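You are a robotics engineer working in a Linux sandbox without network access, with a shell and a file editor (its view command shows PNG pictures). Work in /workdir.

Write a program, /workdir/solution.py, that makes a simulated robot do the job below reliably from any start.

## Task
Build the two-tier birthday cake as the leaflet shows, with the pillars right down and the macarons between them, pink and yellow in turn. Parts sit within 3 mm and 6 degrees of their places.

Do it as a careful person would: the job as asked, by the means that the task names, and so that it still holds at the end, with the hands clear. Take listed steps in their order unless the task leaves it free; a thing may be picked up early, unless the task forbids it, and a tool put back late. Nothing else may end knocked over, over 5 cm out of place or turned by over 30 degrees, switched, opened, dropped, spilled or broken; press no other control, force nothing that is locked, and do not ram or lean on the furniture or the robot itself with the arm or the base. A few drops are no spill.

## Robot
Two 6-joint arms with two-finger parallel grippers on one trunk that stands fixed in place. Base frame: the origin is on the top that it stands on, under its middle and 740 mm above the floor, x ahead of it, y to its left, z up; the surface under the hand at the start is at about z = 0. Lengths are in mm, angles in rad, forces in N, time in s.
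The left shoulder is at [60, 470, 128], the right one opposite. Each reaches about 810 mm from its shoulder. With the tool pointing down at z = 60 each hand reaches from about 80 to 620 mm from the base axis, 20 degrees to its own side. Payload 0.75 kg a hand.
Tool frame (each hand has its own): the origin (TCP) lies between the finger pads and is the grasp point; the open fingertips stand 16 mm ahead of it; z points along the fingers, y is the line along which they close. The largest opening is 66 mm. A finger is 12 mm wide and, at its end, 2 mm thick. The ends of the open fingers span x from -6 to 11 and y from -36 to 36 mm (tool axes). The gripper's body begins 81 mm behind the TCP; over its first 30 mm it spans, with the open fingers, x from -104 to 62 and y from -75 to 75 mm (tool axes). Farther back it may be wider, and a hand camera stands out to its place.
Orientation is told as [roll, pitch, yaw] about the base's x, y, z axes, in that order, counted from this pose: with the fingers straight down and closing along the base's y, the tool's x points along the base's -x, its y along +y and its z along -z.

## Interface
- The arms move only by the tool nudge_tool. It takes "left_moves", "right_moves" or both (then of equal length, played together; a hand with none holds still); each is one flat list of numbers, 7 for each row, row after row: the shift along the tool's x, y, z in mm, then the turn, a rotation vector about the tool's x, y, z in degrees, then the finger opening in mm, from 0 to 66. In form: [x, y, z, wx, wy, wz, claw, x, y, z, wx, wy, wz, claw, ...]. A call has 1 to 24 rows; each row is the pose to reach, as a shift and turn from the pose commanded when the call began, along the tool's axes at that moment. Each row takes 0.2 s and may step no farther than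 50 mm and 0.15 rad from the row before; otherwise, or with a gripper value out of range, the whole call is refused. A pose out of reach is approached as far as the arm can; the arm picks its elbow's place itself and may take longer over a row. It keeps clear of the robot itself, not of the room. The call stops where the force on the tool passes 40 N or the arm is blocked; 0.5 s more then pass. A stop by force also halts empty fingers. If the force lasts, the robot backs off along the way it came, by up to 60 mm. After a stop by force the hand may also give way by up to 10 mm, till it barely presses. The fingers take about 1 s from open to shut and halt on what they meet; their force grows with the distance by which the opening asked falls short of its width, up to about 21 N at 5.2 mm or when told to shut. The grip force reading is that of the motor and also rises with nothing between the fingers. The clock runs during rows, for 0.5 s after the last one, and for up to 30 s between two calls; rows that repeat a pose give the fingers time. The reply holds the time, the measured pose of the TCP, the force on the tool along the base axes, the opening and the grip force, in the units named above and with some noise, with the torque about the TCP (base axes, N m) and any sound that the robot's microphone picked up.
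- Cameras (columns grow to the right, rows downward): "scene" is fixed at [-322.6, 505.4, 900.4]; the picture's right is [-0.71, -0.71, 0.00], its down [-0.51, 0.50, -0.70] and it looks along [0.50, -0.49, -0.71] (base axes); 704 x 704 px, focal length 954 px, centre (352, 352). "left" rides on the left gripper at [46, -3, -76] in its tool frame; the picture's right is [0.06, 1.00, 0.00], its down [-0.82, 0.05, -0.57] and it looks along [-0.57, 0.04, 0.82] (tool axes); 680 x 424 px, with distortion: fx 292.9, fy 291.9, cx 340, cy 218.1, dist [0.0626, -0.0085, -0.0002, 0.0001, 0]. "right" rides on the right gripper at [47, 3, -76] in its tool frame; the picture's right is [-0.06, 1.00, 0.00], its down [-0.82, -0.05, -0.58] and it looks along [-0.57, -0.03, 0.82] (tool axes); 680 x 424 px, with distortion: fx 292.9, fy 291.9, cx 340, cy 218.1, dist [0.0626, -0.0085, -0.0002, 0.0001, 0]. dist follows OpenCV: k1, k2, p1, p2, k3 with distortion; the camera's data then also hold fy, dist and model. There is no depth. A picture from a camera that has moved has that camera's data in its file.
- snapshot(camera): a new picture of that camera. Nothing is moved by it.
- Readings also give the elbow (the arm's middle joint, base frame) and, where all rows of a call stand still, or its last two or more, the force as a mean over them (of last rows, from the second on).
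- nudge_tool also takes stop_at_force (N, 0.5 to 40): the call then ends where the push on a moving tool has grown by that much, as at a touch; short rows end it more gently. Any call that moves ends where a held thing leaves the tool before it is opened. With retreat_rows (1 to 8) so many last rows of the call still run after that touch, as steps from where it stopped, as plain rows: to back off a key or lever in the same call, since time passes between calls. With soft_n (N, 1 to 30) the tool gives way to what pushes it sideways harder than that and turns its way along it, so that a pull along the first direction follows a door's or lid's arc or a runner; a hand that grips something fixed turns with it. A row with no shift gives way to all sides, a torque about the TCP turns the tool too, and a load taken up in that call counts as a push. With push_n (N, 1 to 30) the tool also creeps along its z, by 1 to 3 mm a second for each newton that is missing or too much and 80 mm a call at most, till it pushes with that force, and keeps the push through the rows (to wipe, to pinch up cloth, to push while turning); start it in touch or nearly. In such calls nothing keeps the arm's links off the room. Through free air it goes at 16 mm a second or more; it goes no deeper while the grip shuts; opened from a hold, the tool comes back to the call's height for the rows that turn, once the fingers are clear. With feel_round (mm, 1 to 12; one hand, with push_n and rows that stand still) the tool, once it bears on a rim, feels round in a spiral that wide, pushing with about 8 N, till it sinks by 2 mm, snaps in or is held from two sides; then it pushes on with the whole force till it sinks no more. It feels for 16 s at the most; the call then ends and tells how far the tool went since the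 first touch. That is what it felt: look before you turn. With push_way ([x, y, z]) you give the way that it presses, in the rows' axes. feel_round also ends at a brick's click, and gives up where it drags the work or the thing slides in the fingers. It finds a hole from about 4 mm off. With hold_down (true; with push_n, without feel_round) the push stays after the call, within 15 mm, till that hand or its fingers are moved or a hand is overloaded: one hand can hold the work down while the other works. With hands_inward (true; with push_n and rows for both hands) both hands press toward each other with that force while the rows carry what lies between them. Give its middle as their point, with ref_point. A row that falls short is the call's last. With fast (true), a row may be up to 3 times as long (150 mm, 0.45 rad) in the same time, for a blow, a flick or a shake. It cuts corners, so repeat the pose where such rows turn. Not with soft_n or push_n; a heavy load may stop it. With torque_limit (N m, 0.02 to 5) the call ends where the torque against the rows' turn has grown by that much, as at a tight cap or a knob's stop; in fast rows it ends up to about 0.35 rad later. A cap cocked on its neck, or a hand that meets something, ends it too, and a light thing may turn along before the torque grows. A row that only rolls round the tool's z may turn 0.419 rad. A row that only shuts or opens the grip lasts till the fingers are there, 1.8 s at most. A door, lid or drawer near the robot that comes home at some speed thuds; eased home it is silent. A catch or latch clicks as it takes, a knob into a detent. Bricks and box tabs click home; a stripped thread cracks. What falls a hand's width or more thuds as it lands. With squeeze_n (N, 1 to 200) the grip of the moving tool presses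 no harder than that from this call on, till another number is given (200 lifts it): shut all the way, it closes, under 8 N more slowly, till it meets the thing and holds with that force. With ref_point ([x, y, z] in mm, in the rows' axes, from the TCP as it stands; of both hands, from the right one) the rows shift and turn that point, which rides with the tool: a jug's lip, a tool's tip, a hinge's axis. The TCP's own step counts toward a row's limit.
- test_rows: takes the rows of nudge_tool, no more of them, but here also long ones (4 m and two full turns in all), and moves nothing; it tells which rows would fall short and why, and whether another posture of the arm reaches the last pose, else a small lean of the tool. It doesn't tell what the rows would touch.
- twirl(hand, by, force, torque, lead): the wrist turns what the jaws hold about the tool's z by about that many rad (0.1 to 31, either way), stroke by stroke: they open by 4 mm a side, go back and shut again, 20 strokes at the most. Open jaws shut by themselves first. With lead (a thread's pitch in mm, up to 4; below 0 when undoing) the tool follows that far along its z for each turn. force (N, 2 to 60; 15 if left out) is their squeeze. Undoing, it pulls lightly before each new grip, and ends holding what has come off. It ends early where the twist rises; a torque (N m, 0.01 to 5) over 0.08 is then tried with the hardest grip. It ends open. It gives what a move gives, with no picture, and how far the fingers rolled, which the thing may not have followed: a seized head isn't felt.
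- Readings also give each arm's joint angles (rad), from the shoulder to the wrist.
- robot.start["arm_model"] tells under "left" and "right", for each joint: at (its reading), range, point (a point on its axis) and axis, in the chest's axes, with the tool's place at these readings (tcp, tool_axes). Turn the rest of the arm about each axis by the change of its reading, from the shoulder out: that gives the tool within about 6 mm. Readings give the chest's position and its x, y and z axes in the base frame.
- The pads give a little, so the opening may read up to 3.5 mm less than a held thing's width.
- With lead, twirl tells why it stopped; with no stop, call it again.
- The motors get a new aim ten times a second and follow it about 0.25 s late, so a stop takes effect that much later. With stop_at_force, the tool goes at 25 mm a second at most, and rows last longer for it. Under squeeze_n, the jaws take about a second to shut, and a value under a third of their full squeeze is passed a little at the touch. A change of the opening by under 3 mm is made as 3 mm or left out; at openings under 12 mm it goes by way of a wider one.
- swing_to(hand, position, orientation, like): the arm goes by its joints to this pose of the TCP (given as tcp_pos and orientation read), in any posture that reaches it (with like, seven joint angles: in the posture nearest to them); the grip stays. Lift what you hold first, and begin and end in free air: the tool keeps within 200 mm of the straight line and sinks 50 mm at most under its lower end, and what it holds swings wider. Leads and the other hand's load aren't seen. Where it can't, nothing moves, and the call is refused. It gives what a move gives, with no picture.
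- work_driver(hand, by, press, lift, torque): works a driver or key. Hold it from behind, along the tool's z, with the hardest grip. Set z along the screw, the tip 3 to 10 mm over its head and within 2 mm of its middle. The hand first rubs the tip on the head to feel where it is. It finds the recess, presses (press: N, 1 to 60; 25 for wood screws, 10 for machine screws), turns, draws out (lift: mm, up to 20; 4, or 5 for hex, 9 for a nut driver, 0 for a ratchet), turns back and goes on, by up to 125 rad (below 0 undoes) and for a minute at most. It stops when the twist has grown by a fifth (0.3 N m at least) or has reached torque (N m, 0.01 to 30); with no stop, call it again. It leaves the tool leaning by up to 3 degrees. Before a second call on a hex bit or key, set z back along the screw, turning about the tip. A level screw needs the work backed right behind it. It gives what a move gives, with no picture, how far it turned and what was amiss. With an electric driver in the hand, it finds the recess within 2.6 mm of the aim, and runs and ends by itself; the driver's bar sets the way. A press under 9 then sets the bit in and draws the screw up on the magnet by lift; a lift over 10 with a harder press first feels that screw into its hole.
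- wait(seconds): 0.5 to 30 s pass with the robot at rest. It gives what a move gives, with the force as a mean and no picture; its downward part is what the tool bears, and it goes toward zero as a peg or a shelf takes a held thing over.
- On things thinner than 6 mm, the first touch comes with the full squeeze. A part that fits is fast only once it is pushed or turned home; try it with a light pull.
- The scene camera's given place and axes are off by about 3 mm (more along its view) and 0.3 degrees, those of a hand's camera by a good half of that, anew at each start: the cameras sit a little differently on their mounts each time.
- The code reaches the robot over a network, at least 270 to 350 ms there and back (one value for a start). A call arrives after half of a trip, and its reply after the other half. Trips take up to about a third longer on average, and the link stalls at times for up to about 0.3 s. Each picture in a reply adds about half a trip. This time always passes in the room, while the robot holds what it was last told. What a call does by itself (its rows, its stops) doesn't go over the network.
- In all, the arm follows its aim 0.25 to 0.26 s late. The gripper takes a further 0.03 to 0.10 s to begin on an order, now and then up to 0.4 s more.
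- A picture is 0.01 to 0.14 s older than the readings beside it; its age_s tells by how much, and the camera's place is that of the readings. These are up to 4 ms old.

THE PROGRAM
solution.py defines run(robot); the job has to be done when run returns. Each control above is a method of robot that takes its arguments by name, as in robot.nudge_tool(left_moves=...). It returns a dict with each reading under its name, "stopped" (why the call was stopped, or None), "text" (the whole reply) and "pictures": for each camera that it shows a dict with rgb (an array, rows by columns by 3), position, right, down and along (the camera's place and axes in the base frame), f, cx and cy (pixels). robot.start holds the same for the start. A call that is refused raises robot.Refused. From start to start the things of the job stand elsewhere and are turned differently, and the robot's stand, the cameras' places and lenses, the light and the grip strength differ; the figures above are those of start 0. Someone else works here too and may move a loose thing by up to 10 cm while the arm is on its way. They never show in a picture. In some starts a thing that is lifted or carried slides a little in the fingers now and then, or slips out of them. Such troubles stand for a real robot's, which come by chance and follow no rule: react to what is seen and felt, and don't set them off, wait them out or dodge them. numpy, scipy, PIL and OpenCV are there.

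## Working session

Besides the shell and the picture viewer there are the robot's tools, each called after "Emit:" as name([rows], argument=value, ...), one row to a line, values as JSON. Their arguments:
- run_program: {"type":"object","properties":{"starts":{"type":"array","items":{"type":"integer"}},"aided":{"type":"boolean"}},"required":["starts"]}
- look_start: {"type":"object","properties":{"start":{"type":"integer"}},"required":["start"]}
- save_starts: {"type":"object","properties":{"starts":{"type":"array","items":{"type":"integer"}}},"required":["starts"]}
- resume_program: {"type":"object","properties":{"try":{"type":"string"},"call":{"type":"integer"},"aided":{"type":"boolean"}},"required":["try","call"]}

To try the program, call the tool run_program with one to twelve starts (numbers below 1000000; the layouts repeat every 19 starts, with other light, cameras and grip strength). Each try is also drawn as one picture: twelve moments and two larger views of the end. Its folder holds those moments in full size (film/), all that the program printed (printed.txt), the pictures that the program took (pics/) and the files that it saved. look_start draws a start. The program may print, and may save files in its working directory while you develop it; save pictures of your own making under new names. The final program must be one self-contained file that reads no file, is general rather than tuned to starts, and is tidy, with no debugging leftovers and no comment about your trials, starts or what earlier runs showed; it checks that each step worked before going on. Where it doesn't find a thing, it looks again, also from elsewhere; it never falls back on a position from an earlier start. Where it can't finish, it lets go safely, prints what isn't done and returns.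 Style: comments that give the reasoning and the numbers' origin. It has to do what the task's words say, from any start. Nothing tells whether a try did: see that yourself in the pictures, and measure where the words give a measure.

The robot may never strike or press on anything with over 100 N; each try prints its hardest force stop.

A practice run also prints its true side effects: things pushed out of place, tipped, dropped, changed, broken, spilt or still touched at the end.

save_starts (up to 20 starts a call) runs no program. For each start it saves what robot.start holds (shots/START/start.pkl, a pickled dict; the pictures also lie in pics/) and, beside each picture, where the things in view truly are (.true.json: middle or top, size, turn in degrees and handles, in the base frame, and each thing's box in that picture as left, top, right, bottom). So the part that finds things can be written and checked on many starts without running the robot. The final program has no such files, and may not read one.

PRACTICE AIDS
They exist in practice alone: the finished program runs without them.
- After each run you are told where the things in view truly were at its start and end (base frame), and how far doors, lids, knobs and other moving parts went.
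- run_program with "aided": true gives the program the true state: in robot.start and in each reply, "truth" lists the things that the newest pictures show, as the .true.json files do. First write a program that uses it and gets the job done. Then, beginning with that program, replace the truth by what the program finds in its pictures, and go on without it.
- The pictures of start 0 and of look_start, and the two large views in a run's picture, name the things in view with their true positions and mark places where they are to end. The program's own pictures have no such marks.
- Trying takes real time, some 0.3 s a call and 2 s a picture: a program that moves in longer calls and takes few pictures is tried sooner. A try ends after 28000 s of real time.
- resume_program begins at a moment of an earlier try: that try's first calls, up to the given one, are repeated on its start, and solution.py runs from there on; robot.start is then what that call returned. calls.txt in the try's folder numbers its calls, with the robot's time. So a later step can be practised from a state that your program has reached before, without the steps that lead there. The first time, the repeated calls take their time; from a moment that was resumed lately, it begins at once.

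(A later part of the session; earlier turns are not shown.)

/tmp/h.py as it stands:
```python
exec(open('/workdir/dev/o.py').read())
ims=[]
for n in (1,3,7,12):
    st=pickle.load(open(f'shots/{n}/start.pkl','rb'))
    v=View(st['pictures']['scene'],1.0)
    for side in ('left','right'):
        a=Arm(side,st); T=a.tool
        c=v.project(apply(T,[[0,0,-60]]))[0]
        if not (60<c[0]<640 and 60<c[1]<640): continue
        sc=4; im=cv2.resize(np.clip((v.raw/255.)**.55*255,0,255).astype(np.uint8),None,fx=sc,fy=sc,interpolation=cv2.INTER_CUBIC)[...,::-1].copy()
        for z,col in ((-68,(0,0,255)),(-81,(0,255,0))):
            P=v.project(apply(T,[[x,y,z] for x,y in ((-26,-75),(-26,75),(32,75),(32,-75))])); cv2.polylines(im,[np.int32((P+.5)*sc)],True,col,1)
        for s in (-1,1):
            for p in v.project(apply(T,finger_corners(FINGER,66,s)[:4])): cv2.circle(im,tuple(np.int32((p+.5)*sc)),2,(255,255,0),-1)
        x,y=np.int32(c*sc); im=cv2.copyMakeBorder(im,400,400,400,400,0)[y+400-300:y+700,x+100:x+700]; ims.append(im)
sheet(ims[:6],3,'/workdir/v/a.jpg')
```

```bash
cd /workdir && cat src/70_skills*
```

```text
# ------------------------------------------------------------------------------------------------
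# Handling
# ------------------------------------------------------------------------------------------------

IN_HAND = np.r_[2.5, 0.6, 2.5, 0.02, 0.06, 0.02]       # in the tool's axes: the pads centre a thing in y
WIDE_VIEW = (290, 340, 400)      # from this far a camera has all of a cake in its picture
NEAR_VIEW = (150, 190, 240, 300)
# N of squeeze. Cake and macarons dent from 7 N on, and the limit is passed by a newton or two.
SQUEEZES = {TIER: 5.0, **dict.fromkeys(MACARONS.values(), 4.0), **dict.fromkeys(RODS, 200.0)}
LEAST_GAP = 0.35        # of a held part's width; pads and soft parts give, and the opening is read at the tips
CARRIED_SQUASH = 0.19   # the tier is this much lower while it hangs in the fingers, and springs back
# Guesses at how a part has slipped: the reach of the search (px), slide (mm), swing (rad) and the odds.
SLIPS = ((10, 0, 0, 1.0), (24, 0, 0, 0.94), (24, 10, 0, 0.9), *((24, slide, swing, 0.75) for slide in (0, 10) for swing in (-0.3, 0.3)))
MOST_DROOP = 10.0       # degrees; to make up for more, the hand would have to reach into the macarons


def in_hand(thing, scale=1.0):
    """Doubts how a thing sits in the fingers: it slides on the pads and turns about them."""
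    extra = np.r_[0, 0, 0, 0.05, 0, 0] if thing.shape is TIER else np.r_[0, 0, 0, 0.04, 0, 0.04] * (thing.shape is STAR)
    return thing.doubt(IN_HAND * scale + extra, thing.holder.tool[:3, :3], apply(inverse(thing.local), PAD))


def mismatch(thing, frame, seat):
    """How far a part's pose is from its seat: its middle sideways and upward in mm, and its turn in degrees."""
    offset, middle = inverse(seat) @ frame, UP * thing.shape.long / 2
    shift = apply(offset, middle) - middle
    twist = wrap(np.degrees(bearing(offset[:3, 0])), thing.shape.spin) if thing.shape.spin > 15 else 0
    return length(shift[:2]), shift[2], np.hypot(np.degrees(np.arccos(min(offset[2, 2], 1))), twist)


def seat_on(base, seat):
    """A seat's pose in the base frame; it sinks with its base's squash."""
    return shifted(base.frame() @ seat, -UP * base.error.value[6] * (TIER_TOP - 8))


class Handler(Finder):
    """Takes parts and sets them down, looking at each step."""

    lift = None       # the tool's poses with which the tier was last lifted

    def choose_pick(self, things, seat, least=-np.inf, gone=()):
        """The part, the arm and the tool's pose that serve best to fill a seat, if their score is over `least`."""
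        shape = things[0].shape
        grips = sorted(grips_of(shape), key=lambda grip: -firmness(shape, grip))
        room, rooms = self.room([*things, *gone]), {thing: self.room([thing, *gone]) for thing in things}
        found = (least, None)
        near, far = sorted(self.arms, key=lambda arm: length(arm.shoulder - things[0].place))
        for (arm, detour), grip in itertools.product(((near, 0), (far, 2)), grips):
            merit = firmness(shape, grip) - detour
            if found[0] < ENOUGH_GAP - 1.5 + merit:
                setting = best_setting(arm, room, shape, seat, grip)[0]
                for thing in things if setting + merit > found[0] else ():
                    picking, tool = best_pick(arm, rooms[thing], thing, grip)
                    found = best([found, (min(setting, picking) + merit, (thing, arm, tool))])
        return found if found[1] else NONE

    def watch(self, arm, tools, targets, distances):
        """Posts the other hand's camera where it sees the targets from across this hand's own view.

        This hand will go through these poses meanwhile; the first is the one to be seen best.
        Returns the arms whose cameras see the work.
        """
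        helper, targets = self.other(arm), np.atleast_2d(targets)
        busy = [arm.solve(tool, arm.angles) for tool in tools]
        own = heading(bearing(targets.mean(axis=0) - apply(tools[0], arm.camera[:3, 3])))
        helper.opening = WIDE_OPEN
        if self.post(helper, targets, lambda sight: 2 * abs(np.cross(sight, own)[2]) - 2 * abs(sight[2] + 0.6), distances, busy):
            return [arm, helper]
        dbg('   NO HELPER')
        return [arm]

    # Taking and letting go

    def close_in(self, arm, thing, grip, ways, eyes):
        """Brings the open fingers around a part, with a look at it from each of these ways back."""
        for way in ways:
            self.move(arm, backed(taking(thing, grip), way))
            on_top(thing, 3.0, 0.03 * (thing.shape is TIER or is_lying(thing.frame())))
            views = [self.look(eye) for eye in eyes]
            dbg('      close', record(self, views, [thing]))
            if agreement(self.measure(views, [thing]), thing) < BORNE_OUT:
                self.move(arm, backed(arm.tool, max(STAND_OFF - way, 1)))
                raise Trouble(f"the {thing.shape.name} is not where it was")
        tool = taking(thing, grip)
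        self.move(arm, tool, step=8.0)
        self.settle(arm, tool, PAD, sideways=1.2, upright=1.5, tries=2)
        dbg('   around', apply(tool, PAD) - apply(arm.tool, PAD), self.robot.near(thing))

    def holds(self, arm, shape):
        return LEAST_GAP * shape.width < arm.read_gap < shape.width + 4

    def shut_on(self, arm, thing):
        opening = arm.opening
        self.grip(arm, 0, squeeze_n=SQUEEZES[thing.shape])
        if not self.holds(arm, thing.shape):
            dbg('   shut at', arm.read_gap)
            self.grip(arm, opening)
            self.move(arm, backed(arm.tool, STAND_OFF), step=12.0)
            raise Trouble(f"the fingers did not get the {thing.shape.name}")
        thing.put(thing.frame(), arm)
        arm.held = thing

    def let_go(self, arm, holder=None):
        """Opens the fingers and draws them back; the part stays with its new holder."""
        thing, arm.held = arm.held, None
        if thing.holder is arm:
            thing.put(thing.frame(), holder)
        self.grip(arm, thing.shape.width + PLAY)
        self.move(arm, backed(arm.tool, OFF_THE_PLATE if thing.shape is TIER else STAND_OFF), step=12.0)

    def gauge(self, arm, eyes, others=()):
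        """Measures how a part sits in the fingers, along with other things that are in view."""
        thing, views = arm.held, [self.look(eye) for eye in eyes]
        if not self.holds(arm, thing.shape):
            raise Trouble(f"the {thing.shape.name} has slipped out")
        was, squash = thing.local, thing.error.value[6]
        dbg('      gauge', record(self, views, [thing, *others]))
        hinge, down = np.eye(3)[0 if thing.shape is TIER else 1], -arm.tool[2, :3] * [1, 0, 1]
        found, share = NONE, 0
        # Mostly it sits as it did. Slid down or swung round the pads, it has to fit better to be believed.
        for reach, slide, swing, odds in SLIPS:
            if swing == 0 or share < 0.6:
                thing.put(arm.tool @ pose(PAD + slide * down, turn(hinge * swing)) @ pose(-PAD) @ was, arm, squash)
                tally = self.match(views, [in_hand(thing, reach / 12)], (reach, reach // 2, 4, 2))
                for view in views:
                    view.error.value = view.arm.bias.copy()
                share = max(share, agreement(tally, thing))
                count = sum(borne_out.sum() for _, borne_out in tally.values())
                found = best([found, (odds * agreement(tally, thing) * np.sqrt(count), (thing.local, reach))])
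        dbg('      hyp', found[1][1], '%.2f' % share)
        thing.put(arm.tool @ (was if found[1][1] == SLIPS[0][0] else found[1][0]), arm, squash)
        tally = self.measure(views, [in_hand(thing), *others])
        dbg('      slip', apply(inverse(was) @ thing.local, apply(inverse(was), PAD)) - apply(inverse(was), PAD), np.degrees(turn_of(inverse(was) @ thing.local)), 'gap', arm.read_gap)
        if agreement(tally, thing) < 0.3:
            raise Trouble(f"the {thing.shape.name} is not to be seen in the fingers")
        return tally

    def pick(self, arm, thing, tool):
        shape, grip = thing.shape, inverse(thing.frame()) @ tool
        self.rest(self.other(arm))
        # The fingers open as wide as leaves them no less room outside than inside.
        room = self.room([thing])
        arm.opening = shape.width + max((18, 14, PLAY), key=lambda play: min(
            play / 2, room.gap(moved(raised(tool), hand_balls(shape.width + play))) + 1))
        self.travel(arm, backed(tool, LOOK_OFF))
        self.close_in(arm, thing, grip, (LOOK_OFF, STAND_OFF, 14.0), [arm])
        rise = 12 if is_lying(thing.frame()) or not shape.spike else shape.spike + 14
        self.shut_on(arm, thing)
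        if not self.move(arm, shifted(arm.tool, UP * rise), step=10.0):
            raise Trouble(f"the {shape.name} did not come up")
        self.gauge(arm, [arm])

    def pick_tier(self, seat):
        tier = self.tier
        if tier not in self.things or self.cake not in self.things:
            raise Trouble("a cake is not to be seen")
        room = self.room([tier])
        choices = [(best_carrying(arm, room, tier.frame(), seat), arm) for arm in self.arms]
        (score, grip), arm = max(choices, key=lambda choice: choice[0][0] - 0.005 * length(choice[1].shoulder - tier.place))
        if grip is None:
            raise Trouble("neither hand can bring the top tier to its place")
        dbg('PICK tier', arm.side, score, np.degrees(bearing((tier.frame() @ grip)[:3, 2])), grip[2, 1], 'call', self.robot.n, self.robot.t)
        lift = lifting(tier.frame() @ grip)
        self.rest(self.other(arm))
        arm.opening = OPEN_FOR_PLATE
        self.travel(arm, backed(lift[0], 70))
        eyes = self.watch(arm, [lift[0], lift[-1]], tier.place + UP * 52, WIDE_VIEW)
        self.close_in(arm, tier, inverse(tier.frame()) @ lift[0], (70, 30), eyes)
        self.lift = lift = lifting(tier.frame() @ grip)
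        self.shut_on(arm, tier)
        # The grip tightens only slowly as the weight comes on it, so the lift is slow and has a pause.
        # The rolling rim can be mistaken for a slip, which stops a call; the gauge below tells.
        for stages in (lift[1:3], lift[3:]):
            for _ in range(3):
                if self.move(arm, *[tool for tool in stages if tool[2, 3] > arm.tool[2, 3] or tool is stages[-1]], step=3.0):
                    break
            self.take(self.robot.wait(seconds=1.5))
        tier.put(arm.tool @ inverse(grip), arm, CARRIED_SQUASH)
        self.gauge(arm, eyes)
        droop = np.degrees(np.arccos(min(tier.frame()[2, 2], 1)))
        dbg('   held droop %.1f squash %.3f' % (droop, tier.error.value[6]), self.robot.near(tier))
        if droop > MOST_DROOP:
            self.put_back(arm)
            raise Trouble("the top tier hung too far down")
        return arm

    def put_back(self, arm):
        """Undoes the tier's lift. The fingers open half way down, for rolling back would wring the plate."""
        stand = shifted(self.riser.frame(), UP * RISER_TOP)
        lift = [shifted(tool, (stand - self.lift[-1] @ self.tier.local)[:3, 3] * [1, 1, 0]) for tool in self.lift]
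        self.move(arm, *level_way(arm.tool, lift[-1]), step=10.0)
        self.move(arm, *lift[-2:1:-1], step=4.0)
        arm.held = None
        self.tier.put(stand)
        self.grip(arm, 21)
        self.move(arm, *lift[1::-1], step=4.0)
        self.grip(arm, OPEN_FOR_PLATE)
        self.move(arm, backed(arm.tool, 70), step=8.0)

    # Setting down

    def lay_aside(self, arm):
        """Lowers a part onto a free spot of the work top, so that it does not fall when let go."""
        if arm.keeps_level:
            return self.put_back(arm)
        thing, side = arm.held, np.sign(arm.shoulder[1])
        room, found, balls = self.room(), NONE, thing_balls(thing.shape)
        for x, y, spin in itertools.product(range(120, 421, 30), range(80, 411, 30), range(-180, 180, 45)):
            tool = pose([x, side * y, 0], about_z(np.radians(spin)) @ arm.tool[:3, :3])
            lowest = moved(tool, np.vstack([moved(thing.local, balls), hand_balls(thing.shape.width + PLAY)]))
            tool = shifted(tool, UP * (1 - (lowest[:, 2] - lowest[:, 3]).min()))
            around = room.distances(apply(tool @ thing.local, balls[:, :3])).min()
            if min(around, 110) > found[0]:
                fits = ease(arm, room, [(raised(tool), 40), (shifted(tool, 50 * UP), 40), (backed(tool, STAND_OFF), 40)])
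                found = best([found, (min(around, 110) + fits - ENOUGH_GAP, tool)])
        if found is NONE:
            raise Trouble(f"there is no place to lay the {thing.shape.name} aside")
        self.travel(arm, shifted(found[1], 50 * UP))
        self.move(arm, found[1], step=5.0)
        self.let_go(arm)

    def set_down(self, arm, base, seat):
        """Puts the held part into its seat, which is a pose in the frame of the base."""
        thing = arm.held
        shape = thing.shape
        if shape is TIER:
            frame = nearest(spun(shape, seat_on(base, seat)), thing.frame())
        else:
            frame = best_setting(arm, self.room(), shape, seat_on(base, seat), inverse(thing.local))[1]
        seat = seat @ inverse(seat_on(base, seat)) @ frame

        def tool_at(rise):
            return shifted(seat_on(base, seat), UP * rise) @ inverse(thing.local)

        def miss():
            marks = [rod.doubt([0.7, 0.7, 0.3, 0.01, 0.01, 0]) for rod in self.riders(base) if rod.shape in RODS]
            tally = self.gauge(arm, eyes, [on_top(base, 2.0, 0.01), *marks])
            if agreement(tally, base) < BORNE_OUT:
                raise Trouble(f"the {base.shape.name} is not where it was")
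            dbg('   miss', np.round(mismatch(thing, thing.frame(), seat_on(base, seat)), 2), 'agree %.2f %.2f' % (agreement(tally, thing), agreement(tally, base)), self.robot.near(thing))
            return mismatch(thing, thing.frame(), seat_on(base, seat))

        if shape is TIER:
            self.rest(self.other(arm), priority=False)
            if not self.move(arm, *level_way(arm.tool, tool_at(shape.spike + HOVER)), step=10.0):
                raise Trouble(f"the {arm.side} arm was held up on its way")
        else:
            self.travel(arm, tool_at(shape.spike + HOVER))
        rim = apply(frame, UP * shape.spike)
        if shape in RODS:
            targets = rim + np.outer([2, 7, 12], UP)
        else:
            targets = rim + (ring(60, 25, 8) if shape is TIER else ring(18, 12, 12))
        tools = [tool_at(shape.spike + 3), tool_at(0), backed(tool_at(0), STAND_OFF)]
        eyes = self.watch(arm, tools, targets, WIDE_VIEW if shape is TIER else NEAR_VIEW)
        miss()
        # Each small move ends a little differently, so what is not good enough is tried again.
        for attempt in range(8):
            over = tool_at(shape.spike + (3.5 if shape.spike else 2.5))
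            self.move(arm, over, step=6.0)
            self.settle(arm, over, thing.local[:3, 3], tries=3)
            sideways, rise, angle = miss()
            tip = length((thing.place - seat_on(base, seat)[:3, 3])[:2]) if shape.spike else sideways
            if tip > 0.9 + 0.15 * attempt or angle > 2.0 + 0.2 * attempt:
                continue
            # The cake is never pressed: parts are let go just over their seat, and settle by their weight.
            if self.lower(arm, tool_at) if shape.spike else rise < 4.5:
                if shape is not TIER or miss()[1] < 3.5:
                    break
        else:
            raise Trouble(f"the {shape.name} could not be aimed at its place")
        self.let_go(arm, base)
        thing.put(nearest(spun(shape, seat_on(base, seat)), base.frame()), base, 0.02 * (shape is TIER))
        self.check_seats([self.look(eye) for eye in eyes], base, [thing])

    def lower(self, arm, tool_at):
        """Goes down in stages. The arm is soft, so it lags where the part is held up; then it goes back."""
        spike = arm.held.shape.spike
        for rise in np.linspace(spike - 5, 1.0, int(spike / 20) + 2):
            free = self.move(arm, tool_at(rise), step=4.0)
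            dbg('   lowered %.1f' % rise, arm.tool[:3, 3] - tool_at(rise)[:3, 3], arm.force, self.robot.near(arm.held))
            if not free or arm.tool[2, 3] - tool_at(rise)[2, 3] > 4.0:
                self.move(arm, tool_at(spike + 6), step=5.0)
                return False
        return True

    def check_seats(self, views, base, things):
        """Measures how parts sit in their base. One that is not there is no longer known."""
        for thing in things:
            thing.doubt([2, 2, 2, 0.04, 0.04, 0.06 * (thing.shape.spin > 15)], pivot=UP * thing.shape.spike)
        dbg('      check', record(self, views, [on_top(base, 1.5, 0.01), *things]))
        tally = self.measure(views, [on_top(base, 1.5, 0.01), *things])
        for thing in things:
            dbg('   seated', thing.shape.name, thing.local[:3, 3], np.degrees(turn_of(thing.local)), 'squash %.3f' % thing.error.value[6], 'agree %.2f %.2f' % (agreement(tally, thing), agreement(tally, base)), self.robot.near(thing))
            if agreement(tally, thing, BORNE_OUT) < 0.3:
                raise Trouble(f"a {thing.shape.name} is not where it was put")
```

```bash
cd /workdir && cat src/80_job* && cat build.sh dev/full.py dev/h.py dev/res.py dev/o.py dev/sub.py dev/g2.py; ls dev
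```

```text
# ------------------------------------------------------------------------------------------------
# The job
# ------------------------------------------------------------------------------------------------

SETBACKS = 14
STOPOVER = 5.0        # mm of clearance that it is worth to set a part down twice
# A part may be 3 mm and 6 degrees off. At first only two thirds of that is let pass, since the
# measuring errs too; a part that has been set more than once has to pass with more.
LEEWAYS = (0.66, 0.66, 0.8, 0.9, 1.0)


class Step:
    """One part of the leaflet's steps: what goes where on which cake."""

    def __init__(self, shape, base, place, spin=0.0):
        self.shape, self.base, self.seat = shape, base, pose(place - UP * shape.spike, about_z(spin))
        self.part, self.tries = None, 0

    @property
    def done(self):
        if self.part is None or self.part.holder is not self.base:
            return False
        sideways, rise, angle = mismatch(self.part, self.part.frame(), seat_on(self.base, self.seat))
        leeway = LEEWAYS[min(self.tries, len(LEEWAYS) - 1)]
        # A part in a hole, or on the pillars, can only be right or far off; a macaron can lie anywhere.
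        if self.shape.spike:
            return max(sideways, rise) < 5 and angle < 6 * max(leeway, self.shape is not STAR)
        return sideways < 3 * leeway and rise < 5 and angle < 6


class Builder(Handler):
    def __init__(self, robot):
        super().__init__(robot)
        self.steps, self.step = [], None
        self.setbacks = []       # the step at which each of them came

    def read_leaflet(self):
        """Pillars, macarons, top tier, star, candles. Of like parts the far ones go first, while the way is free."""
        def far_first(places, arm):
            return sorted(places, key=lambda place: -length(apply(self.cake.frame(), place) - arm.shoulder))

        steps = [Step(PILLAR, self.cake, hole) for hole in far_first(PILLAR_HOLES, self.left)]
        for place in far_first(ring(MACARON_RING, CAKE_TOP, 4), self.right):
            steps.append(Step(MACARONS["pink" if abs(place[1]) > 1 else "yellow"], self.cake, place))
        steps.append(Step(TIER, self.cake, UP * (CAKE_TOP - PILLAR.spike + PILLAR.long + TIER.spike)))
        steps.append(Step(STAR, self.tier, STAR_HOLE, np.pi / 2))
        return steps + [Step(CANDLE, self.tier, CANDLE_HOLES[k]) for k in (0, 3, 1, 2)]

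    def next_step(self):
        """The first that is not done. What is under the top tier is out of reach once that is on."""
        if any(arm.held for arm in self.arms):
            return self.step
        steps = [step for step in self.steps if step.base is self.tier or self.tier.holder is not self.cake]
        return next((step for step in steps if not step.done and step.tries <= len(LEEWAYS)), None)

    def stopovers(self, step):
        """Where a part can wait for another grip: the star turned in its hole, other parts in a free seat."""
        if step.shape is STAR:
            return [step.seat @ pose(axes=about_z(spin)) for spin in np.radians([90, 60, 120, 30, 150])]
        return [other.seat for other in self.steps if other.shape is step.shape and other is not step and not other.done]

    def plan(self, step):
        """The part, the arm, the tool's pose and the seat to go to: its own, or a stopover if that is much easier."""
        placed = [other.part for other in self.steps if other.done]
        parts = [thing for thing in self.things if thing.shape is step.shape and thing not in placed]
        if not parts or step.base not in self.things:
            raise Trouble(f"a {step.shape.name} or its place is not to be seen")
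        # A part that is on the cake but not in its place would be in the way.
        parts = [part for part in parts if part.holder is step.base] or parts
        score, choice = self.choose_pick(parts, seat_on(step.base, step.seat))
        found = (score, choice and (*choice, step.seat))
        for seat in self.stopovers(step):
            if found[0] < ENOUGH_GAP - 2 - STOPOVER:
                waiting = Thing(step.shape, seat_on(step.base, seat), step.base)
                onward = self.choose_pick([waiting], seat_on(step.base, step.seat), found[0] + STOPOVER, parts)[0]
                score, choice = self.choose_pick(parts, waiting.frame(), found[0] + STOPOVER) if onward > NONE[0] else NONE
                found = best([found, (min(score, onward) - STOPOVER, choice and (*choice, seat))])
        if found[1] is None:
            raise Trouble(f"neither hand can bring a {step.shape.name} to its place")
        dbg('   choice %.1f' % found[0], 'STOPOVER' * (found[1][3] is not step.seat))
        return found[1]

    def do(self, step):
        arm, seat = next((arm for arm in self.arms if arm.held), None), step.seat
        if arm is None and step.shape is TIER:
            arm = self.pick_tier(seat_on(step.base, seat))
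        elif arm is None:
            thing, arm, tool, seat = self.plan(step)
            dbg('PICK', thing.shape.name, arm.side, gname(inverse(thing.frame()) @ tool), 'call', self.robot.n, self.robot.t)
            self.pick(arm, thing, tool)
        if step.shape is not TIER:
            seats = (seat for seat in [seat, step.seat] + self.stopovers(step)
                     if best_setting(arm, self.room(), step.shape, seat_on(step.base, seat), inverse(arm.held.local)) is not NONE)
            seat = next(seats, None)
        if seat is None:
            self.lay_aside(arm)
            raise Trouble(f"the {step.shape.name} cannot be set down as it is held")
        for other in self.steps:
            other.part = arm.held if other is step else None if other.part is arm.held else other.part
        self.set_down(arm, step.base, seat)
        step.tries += 1

    def inspect(self, base):
        parts = [step.part for step in self.steps if step.base is base]
        top = base.place + UP * (CAKE_TOP + 60 if base is self.cake else TIER_TOP + 100)
        self.check_seats(self.circle(top, ((-0.8, 0.6), (0.8, 0.6)), (190, 240, 290)), base, [part for part in parts if part])

    def work(self):
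        """Does the steps in their order, with a look at all that is done before the top tier and at the end."""
        inspected = False
        while True:
            self.step = step = self.next_step()
            dbg('=== STEP', step and self.steps.index(step), 'call', self.robot.n, 't', self.robot.t, keep(self))
            if not inspected and (step is None or step.shape is TIER and self.tier.holder is None):
                self.inspect(self.tier if step is None else self.cake)
                inspected = True
            elif step is None:
                return
            else:
                self.do(step)
                inspected = False

    def recover(self):
        """After a setback: feels what the hands still hold, and looks at everything anew."""
        self.take(self.robot.wait(seconds=0.5))
        for arm in self.arms:
            if arm.held and arm.read_gap < LEAST_GAP * arm.held.shape.width:
                self.things.remove(arm.held)
                arm.held.put(NOWHERE)
                arm.held = None
        for arm in self.arms:
            if arm.held and self.setbacks.count(self.step) > 2:
                self.lay_aside(arm)
            if not arm.held:
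                self.rest(arm)
                arm.opening = WIDE_OPEN
        self.take_stock(self.survey())

    def build(self):
        while len(self.setbacks) < SETBACKS:
            try:
                if self.steps:
                    self.recover()
                else:
                    for arm in self.arms:
                        self.anchor(arm)
                    for arm in self.arms:
                        self.rest(arm)
                    self.get_bearings()
                    self.steps = self.read_leaflet()
                return self.work()
            except (Trouble, self.robot.Refused) as trouble:
                print(f"Setback: {trouble}")
                dbg('!!! SETBACK', trouble, 'call', self.robot.n, 't', self.robot.t)
                self.setbacks.append(self.step)

    def leave(self):
        """Lets go of what is still held, takes the hands away and tells what is not done."""
        for arm in self.arms:
            try:
                if arm.held:
                    self.lay_aside(arm)
                self.rest(arm)
            except (Trouble, self.robot.Refused) as trouble:
                print(f"The {arm.side} hand is not clear: {trouble}")
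        undone = [step.shape.name for step in self.steps if not step.done] if self.steps else ["everything"]
        print("Not done: " + ", ".join(undone) if undone else "The cake is built.")


def run(robot):
    builder = Builder(robot)
    builder.build()
    builder.leave()
#!/bin/sh
# build.sh            -> final solution.py from src (dbg lines stripped)
# build.sh dev/x.py   -> src + dev harness + experiment
cd /workdir
if [ -z "$1" ]; then cat src/*.py | grep -v '^ *dbg(' > solution.py; else cat src/*.py dev/h.py "$@" > solution.py; fi
python3 -c "import ast;ast.parse(open('/workdir/solution.py').read())" && wc -l solution.py
SETBACKS=4
def run(robot):
    R=Spy(robot); S=Builder(R)
    try: S.build(); S.leave()
    except Exception: dbg(traceback.format_exc()); print(traceback.format_exc()[-500:])
    dbg('END call',R.n,'t',R.t,keep(S))
# ---- dev harness ----
import pickle, time, traceback, os
PICS={}
np.set_printoptions(suppress=True,linewidth=220,precision=2)
def dbg(*a):
    with open('dbg.txt','a') as f: print(*a,file=f)
class Spy:
    """wraps robot: keeps all replies and truth"""
    def __init__(s,r): s.r=r; s.start=r.start; s.Refused=r.Refused; s.truth={}; s.log=[]; s.t=0; s.note(r.start); s.n=0
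    def note(s,o):
        names={t['name'] for t in o.get('truth',[])}
        for n in names: s.truth[n]=[t for t in o['truth'] if t['name']==n]
        s.t=o.get('time_s',s.t)
    def near(s,thing):
        nm={'pillar':'white cake pillar','candle':'red candle','star':'gold star topper','top tier':'small white cake'}.get(thing.shape.name,thing.shape.name)
        T=s.truth.get(nm)
        if not T: return ''
        c=apply(thing.frame(),[0,0,getattr(thing.shape,'long',38 if nm[0]=='s' else 21)/2]); t=min(T,key=lambda t:length(np.array(t['centre'])-c))
        return 'TRUE %s tilt %s yaw %s est-true %s'%(t['centre'],t['tilt'],t['yaw'],np.round(c-t['centre'],1))
    def __getattr__(s,n):
        f=getattr(s.r,n)
        def g(**k):
            o=f(**k); s.note(o); s.n+=1; s.last=o
            if n=='snapshot':
                rgb=o['pictures'][k['camera']]['rgb']; nm='p%04d.png'%s.n; cv2.imwrite(nm,rgb[...,::-1],[16,1]); PICS[id(rgb)]=(nm,rgb)
                while len(PICS)>40: PICS.pop(next(iter(PICS)))
            return o
        return g
def eye(arm,target,dist,yaw,lean,pixel=(340,130)):
    ax=tool_axes(yaw,lean); cam=arm.camera
    ray=cam[:3,:3]@unit([(pixel[0]-340)/292,(pixel[1]-218)/292,1])
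    return pose(np.array(target)-ax@(cam[:3,3]+ray*dist),ax)
def rep(B,arm,goal,tag):
    T=arm.tool
    dbg('%-10s %s t%.1f miss'%(tag,arm.side[0],B.robot.t),T[:3,3]-goal[:3,3],np.degrees(turn_of(T[:3,:3]@goal[:3,:3].T)),'dq',(arm.angles-arm.solve(goal,arm.angles))*1e3,'q',arm.angles,'F',arm.force,'gap',arm.gap)
def table_gain(view):
    px=view.raw[:130].reshape(-1,3).astype(float)
    return px
def dump(obj,name):
    class P(pickle.Pickler):
        def persistent_id(s,o):
            if isinstance(o,type) and globals().get(o.__name__) is o and o.__module__==Unknown.__module__: return o.__name__
            if isinstance(o,Spy): return 'None'
            if isinstance(o,np.ndarray) and id(o) in PICS: return 'pic:'+PICS[id(o)][0]
            if isinstance(o,np.ndarray) and o.dtype==np.float32 and o.ndim==3 and o.shape[0]==424: return 'None'
            if isinstance(o,np.ndarray) and o.dtype==np.uint8 and o.shape==(424,680): return ('mask',cv2.imencode('.png',o)[1].tobytes())
            if isinstance(o,Shape) and SHAPES.get(o.name) is o: return 'shape:'+o.name
            if type(o).__name__=='Robot': return 'None'
    with open(name,'wb') as f: P(f).dump(obj)
def load(name):
    class U(pickle.Unpickler):
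        def persistent_load(s,n):
            if isinstance(n,tuple): return cv2.imdecode(np.frombuffer(n[1],np.uint8),0)
            if n.startswith('pic:'): return cv2.imread(os.path.dirname(name)+'/'+n[4:])[...,::-1].copy()
            return SHAPES.get(n[6:]) if n.startswith("shape:") else globals().get(n)
    with open(name,'rb') as f: return U(f).load()

SHAPES={s.name:s for s in [*globals().values(),*MACARONS.values()] if isinstance(s,Shape)}
LOG=[]
_fit=fit
_measure=Scene.measure
def _logged(S,views,things,*a,**k):
    ta=_measure(S,views,things,*a,**k)
    try:
        ims=[]; room=Room(list(dict.fromkeys(S.things+things)))
        for v in views if SAVE_FITS else []:
            im=np.clip(v.rgb,0,255).astype(np.uint8)[...,::-1].copy(); im=cv2.resize(im,None,fx=1.5,fy=1.5,interpolation=cv2.INTER_CUBIC)
            for t in things:
                fr=t.drawn(views); pts,nr,num=outline(v,t.pieces,fr)
                if len(pts): ok=room.in_sight(v.camera[:3,3],apply(fr,pts),t); pts,nr,num=pts[ok],nr[ok],num[ok]
                if not len(pts): continue
                px=v.project(apply(fr,pts)); e,g=seek_edges(v,px,nr,np.array([t.pieces[n][0] for n in num]),2)
                for p,q,ok in zip(px,e,g): cv2.circle(im,tuple(int(u) for u in np.round((p+.5)*1.5-.5)),1,(0,255,0) if ok and np.linalg.norm(p-q)<1.3 else (0,0,255),-1)
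            cs,_=cv2.findContours(cv2.resize(v.blocked,im.shape[1::-1],interpolation=cv2.INTER_NEAREST),cv2.RETR_LIST,cv2.CHAIN_APPROX_SIMPLE); cv2.drawContours(im,cs,-1,(255,255,0),1)
            ims.append(im)
        if ims:
            LOG.append(0); cv2.imwrite('fit%03d.jpg'%len(LOG),np.hstack(ims),[1,80]); dbg('      fit%03d'%len(LOG),' '.join('%s %.2f'%(t.shape.name,agreement(ta,t)) for t in things))
    except Exception: dbg(traceback.format_exc())
    return ta
Scene.measure=_logged
SAVE_FITS=True
T0=time.time()
def keep(S):
    dump(S,'st%03d.pkl'%S.robot.n); return 'real %.0f cpu %.0f'%(time.time()-T0,time.process_time())

RECS=[]
def record(S,views,things):
    RECS.append(0); nm='rec%03d.pkl'%len(RECS); dump((S,views,things,dict(S.robot.truth)),nm); return nm

def gname(g):
    p=apply(g,PAD); h=g[:2,1]
    return 'h%.0f/%.0f%s'%(p[2],np.degrees(np.arctan2(-g[2,0],-g[2,2])),'s' if abs(h[0])>.9 else '')
def run(robot):
    R=Spy(robot); path,mode=open('/workdir/dev/resume.txt').read().split()[:2]; S=load(path); S.robot=R; S.take(robot.start) if 'left_tcp_pos' in robot.start else None
    try:
        if mode=='work':
            try: S.work()
            except Trouble as t: dbg('!!! SETBACK',t); S.setbacks.append(S.step); S.build()
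        else: S.build()
        S.leave()
    except Exception: dbg(traceback.format_exc()); print(traceback.format_exc()[-500:])
    dbg('END call',R.n,'t',R.t,keep(S))
exec(open('/workdir/dev/dv.py').read()); fit=_fit
exec(open('/workdir/dev/w.py').read())
STARTS=(19,21,23,24,25,28,29,30,33,34,36,37)
dbg=print
def quiet():
    global dbg; dbg=lambda *a:None
def getsv(n):
    D=load(f'/workdir/runs/030_start{n}/sv.pkl')
    for v in D['views']+D['close']: v.balance(1.0)
    return D
def prep(n):
    D=getsv(n); V=D['views']; S=D['S']
    for arm in S.arms:
        own=[v for v in V if v.arm is arm]; g=CELLS[50:190:4,90:350:4]
        arm.gain=128/np.median(np.vstack([v.sample(v.project(g))[v.shows(v.project(g))] for v in own]),0)
        for v in V+D['close']:
            if v.arm is arm: v.balance(arm.gain)
    return D,V,S
def fingers(v):
    arm=v.arm; b=v.blocked.copy(); v.blocked[:]=0
    ends = Shape("fingers", [("black", finger_corners(FINGER, v.gap, side)) for side in (-1, 1)], [])
    f = Thing(ends, arm.tool, arm).doubt([0.3, 0.05, 0.3, 0, 0, 0], arm.tool[:3, :3])
    a=agreement(_fit([v], [f], (10, 6, 3, 2), [arm.calibration]), f); v.blocked=b; return a
def sub(p,a,b,n=1):
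    p='/workdir/'+p; s=open(p).read(); assert s.count(a)>=1,(p,a); open(p,'w').write(s.replace(a,b) if n==0 else s.replace(a,b,n))
def cut(p,a,b,new):
    """replace from the start of a up to (not including) b; b=None means to the end"""
    p='/workdir/'+p; s=open(p).read(); i=s.index(a); j=len(s) if b is None else s.index(b,i); open(p,'w').write(s[:i]+new+s[j:])
exec(open("/workdir/dev/o.py").read())
quiet()
NM={'pillar':'white cake pillar','candle':'red candle','star':'gold star topper','top tier':'small white cake','large cake':'large blue cake'}
def calibrated(self, angles):
    value = self.calibration.value
    give = np.array([0, value[6], value[7], value[8], value[8], 0])
    tool,p,l=self.chain(angles + value[:6] + give * self.load(angles))
    B=pose(self.points[0]*[1,1,0])@small(np.r_[value[15:20],0])@pose(-self.points[0]*[1,1,0])
    return B@tool,p,l
Arm.calibrated=calibrated
Arm.camera=property(lambda s:s.mount@small(s.calibration.value[9:15]))
for n in [int(a) for a in sys.argv[1:]] or STARTS:
    S,V,T=load(f'/workdir/runs/030_start{n}/bear.pkl')
    for v in V: v.balance(v.arm.gain)
    things=[t for t in S.things if t.pieces and t.shape not in (LEAFLET,STAR,*BLOCKS)]
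    for t in things:
        tt=T.get(NM.get(t.shape.name,t.shape.name)); c=t.place; u=min(tt,key=lambda u:length(u['centre'][:2]-c[:2]))
        if length(u['centre'][:2]-c[:2])>20: things.remove(t); continue
        t.put(shifted(t.frame(),np.r_[u['centre'][:2]-c[:2],0])); on_top(t,0.3,0.01*(t.shape.spin>15))
    old=[a.calibration.value.copy() for a in S.arms]
    for name,ex in (('x',[9,.01,.01,1e-5,1e-5]),('xy',[9,4,.01,1e-5,1e-5])):
        for a,o in zip(S.arms,old):
            a.calibration=Unknown(np.r_[USUAL_CALIBRATION,np.zeros(5)],np.r_[CALIBRATION_SPREAD,ex]); a.calibration.value[:15]=o
        for t in things: t.error.value[:]=0; on_top(t,0.3,0.01*(t.shape.spin>15))
        for v in V: v.error.value[:]=0; v.cached=(None,None)
        ta=S.match(V,things,(20,12,8,5,3,2),[a.calibration for a in S.arms])
        E=np.array([v.error.value for v in V])
        print(n,name,'agree %.3f'%np.mean([agreement(ta,t) for t in things]),'viewerr',np.sqrt((E[:,:3]**2).mean(0)),np.degrees(np.sqrt((E[:,3:]**2).mean(0))),
          *[ (a.calibration.value[15:17],np.degrees(a.calibration.value[:6])) for a in S.arms],flush=True)
a1.py
a10.py
a11.py
a12.py
a13.py
a14.py
a15.py
a16.py
a17.py
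a18.py
a19.py
a2.py
a20.py
a3.py
a4.py
a5.py
a6.py
a7.py
a8.py
a9.py
ana.py
arg.txt
b1.py
b2.py
b3.py
b4.py
b5.py
b6.py
b7.py
b8.py
c1.py
c2.py
crop.py
dry.py
dry2.py
dry3.py
dry4.py
dry5.py
dry6.py
dv.py
e1.py
e10.py
e11.py
e12.py
e2.py
e3.py
e4.py
e5.py
e6.py
e7.py
e8.py
e9.py
f1.py
f2.py
f3.py
f4.py
f5.py
f6.py
f7.py
f8.py
fits.py
full.py
g1.py
g2.py
h.py
lay.py
lint.py
mont.py
o.py
res.py
resume.txt
show.sh
src_031
src_032
sub.py
sv.py
t0.py
t1.py
t2.py
w.py
w1.py
w2.py
xlib.py
```

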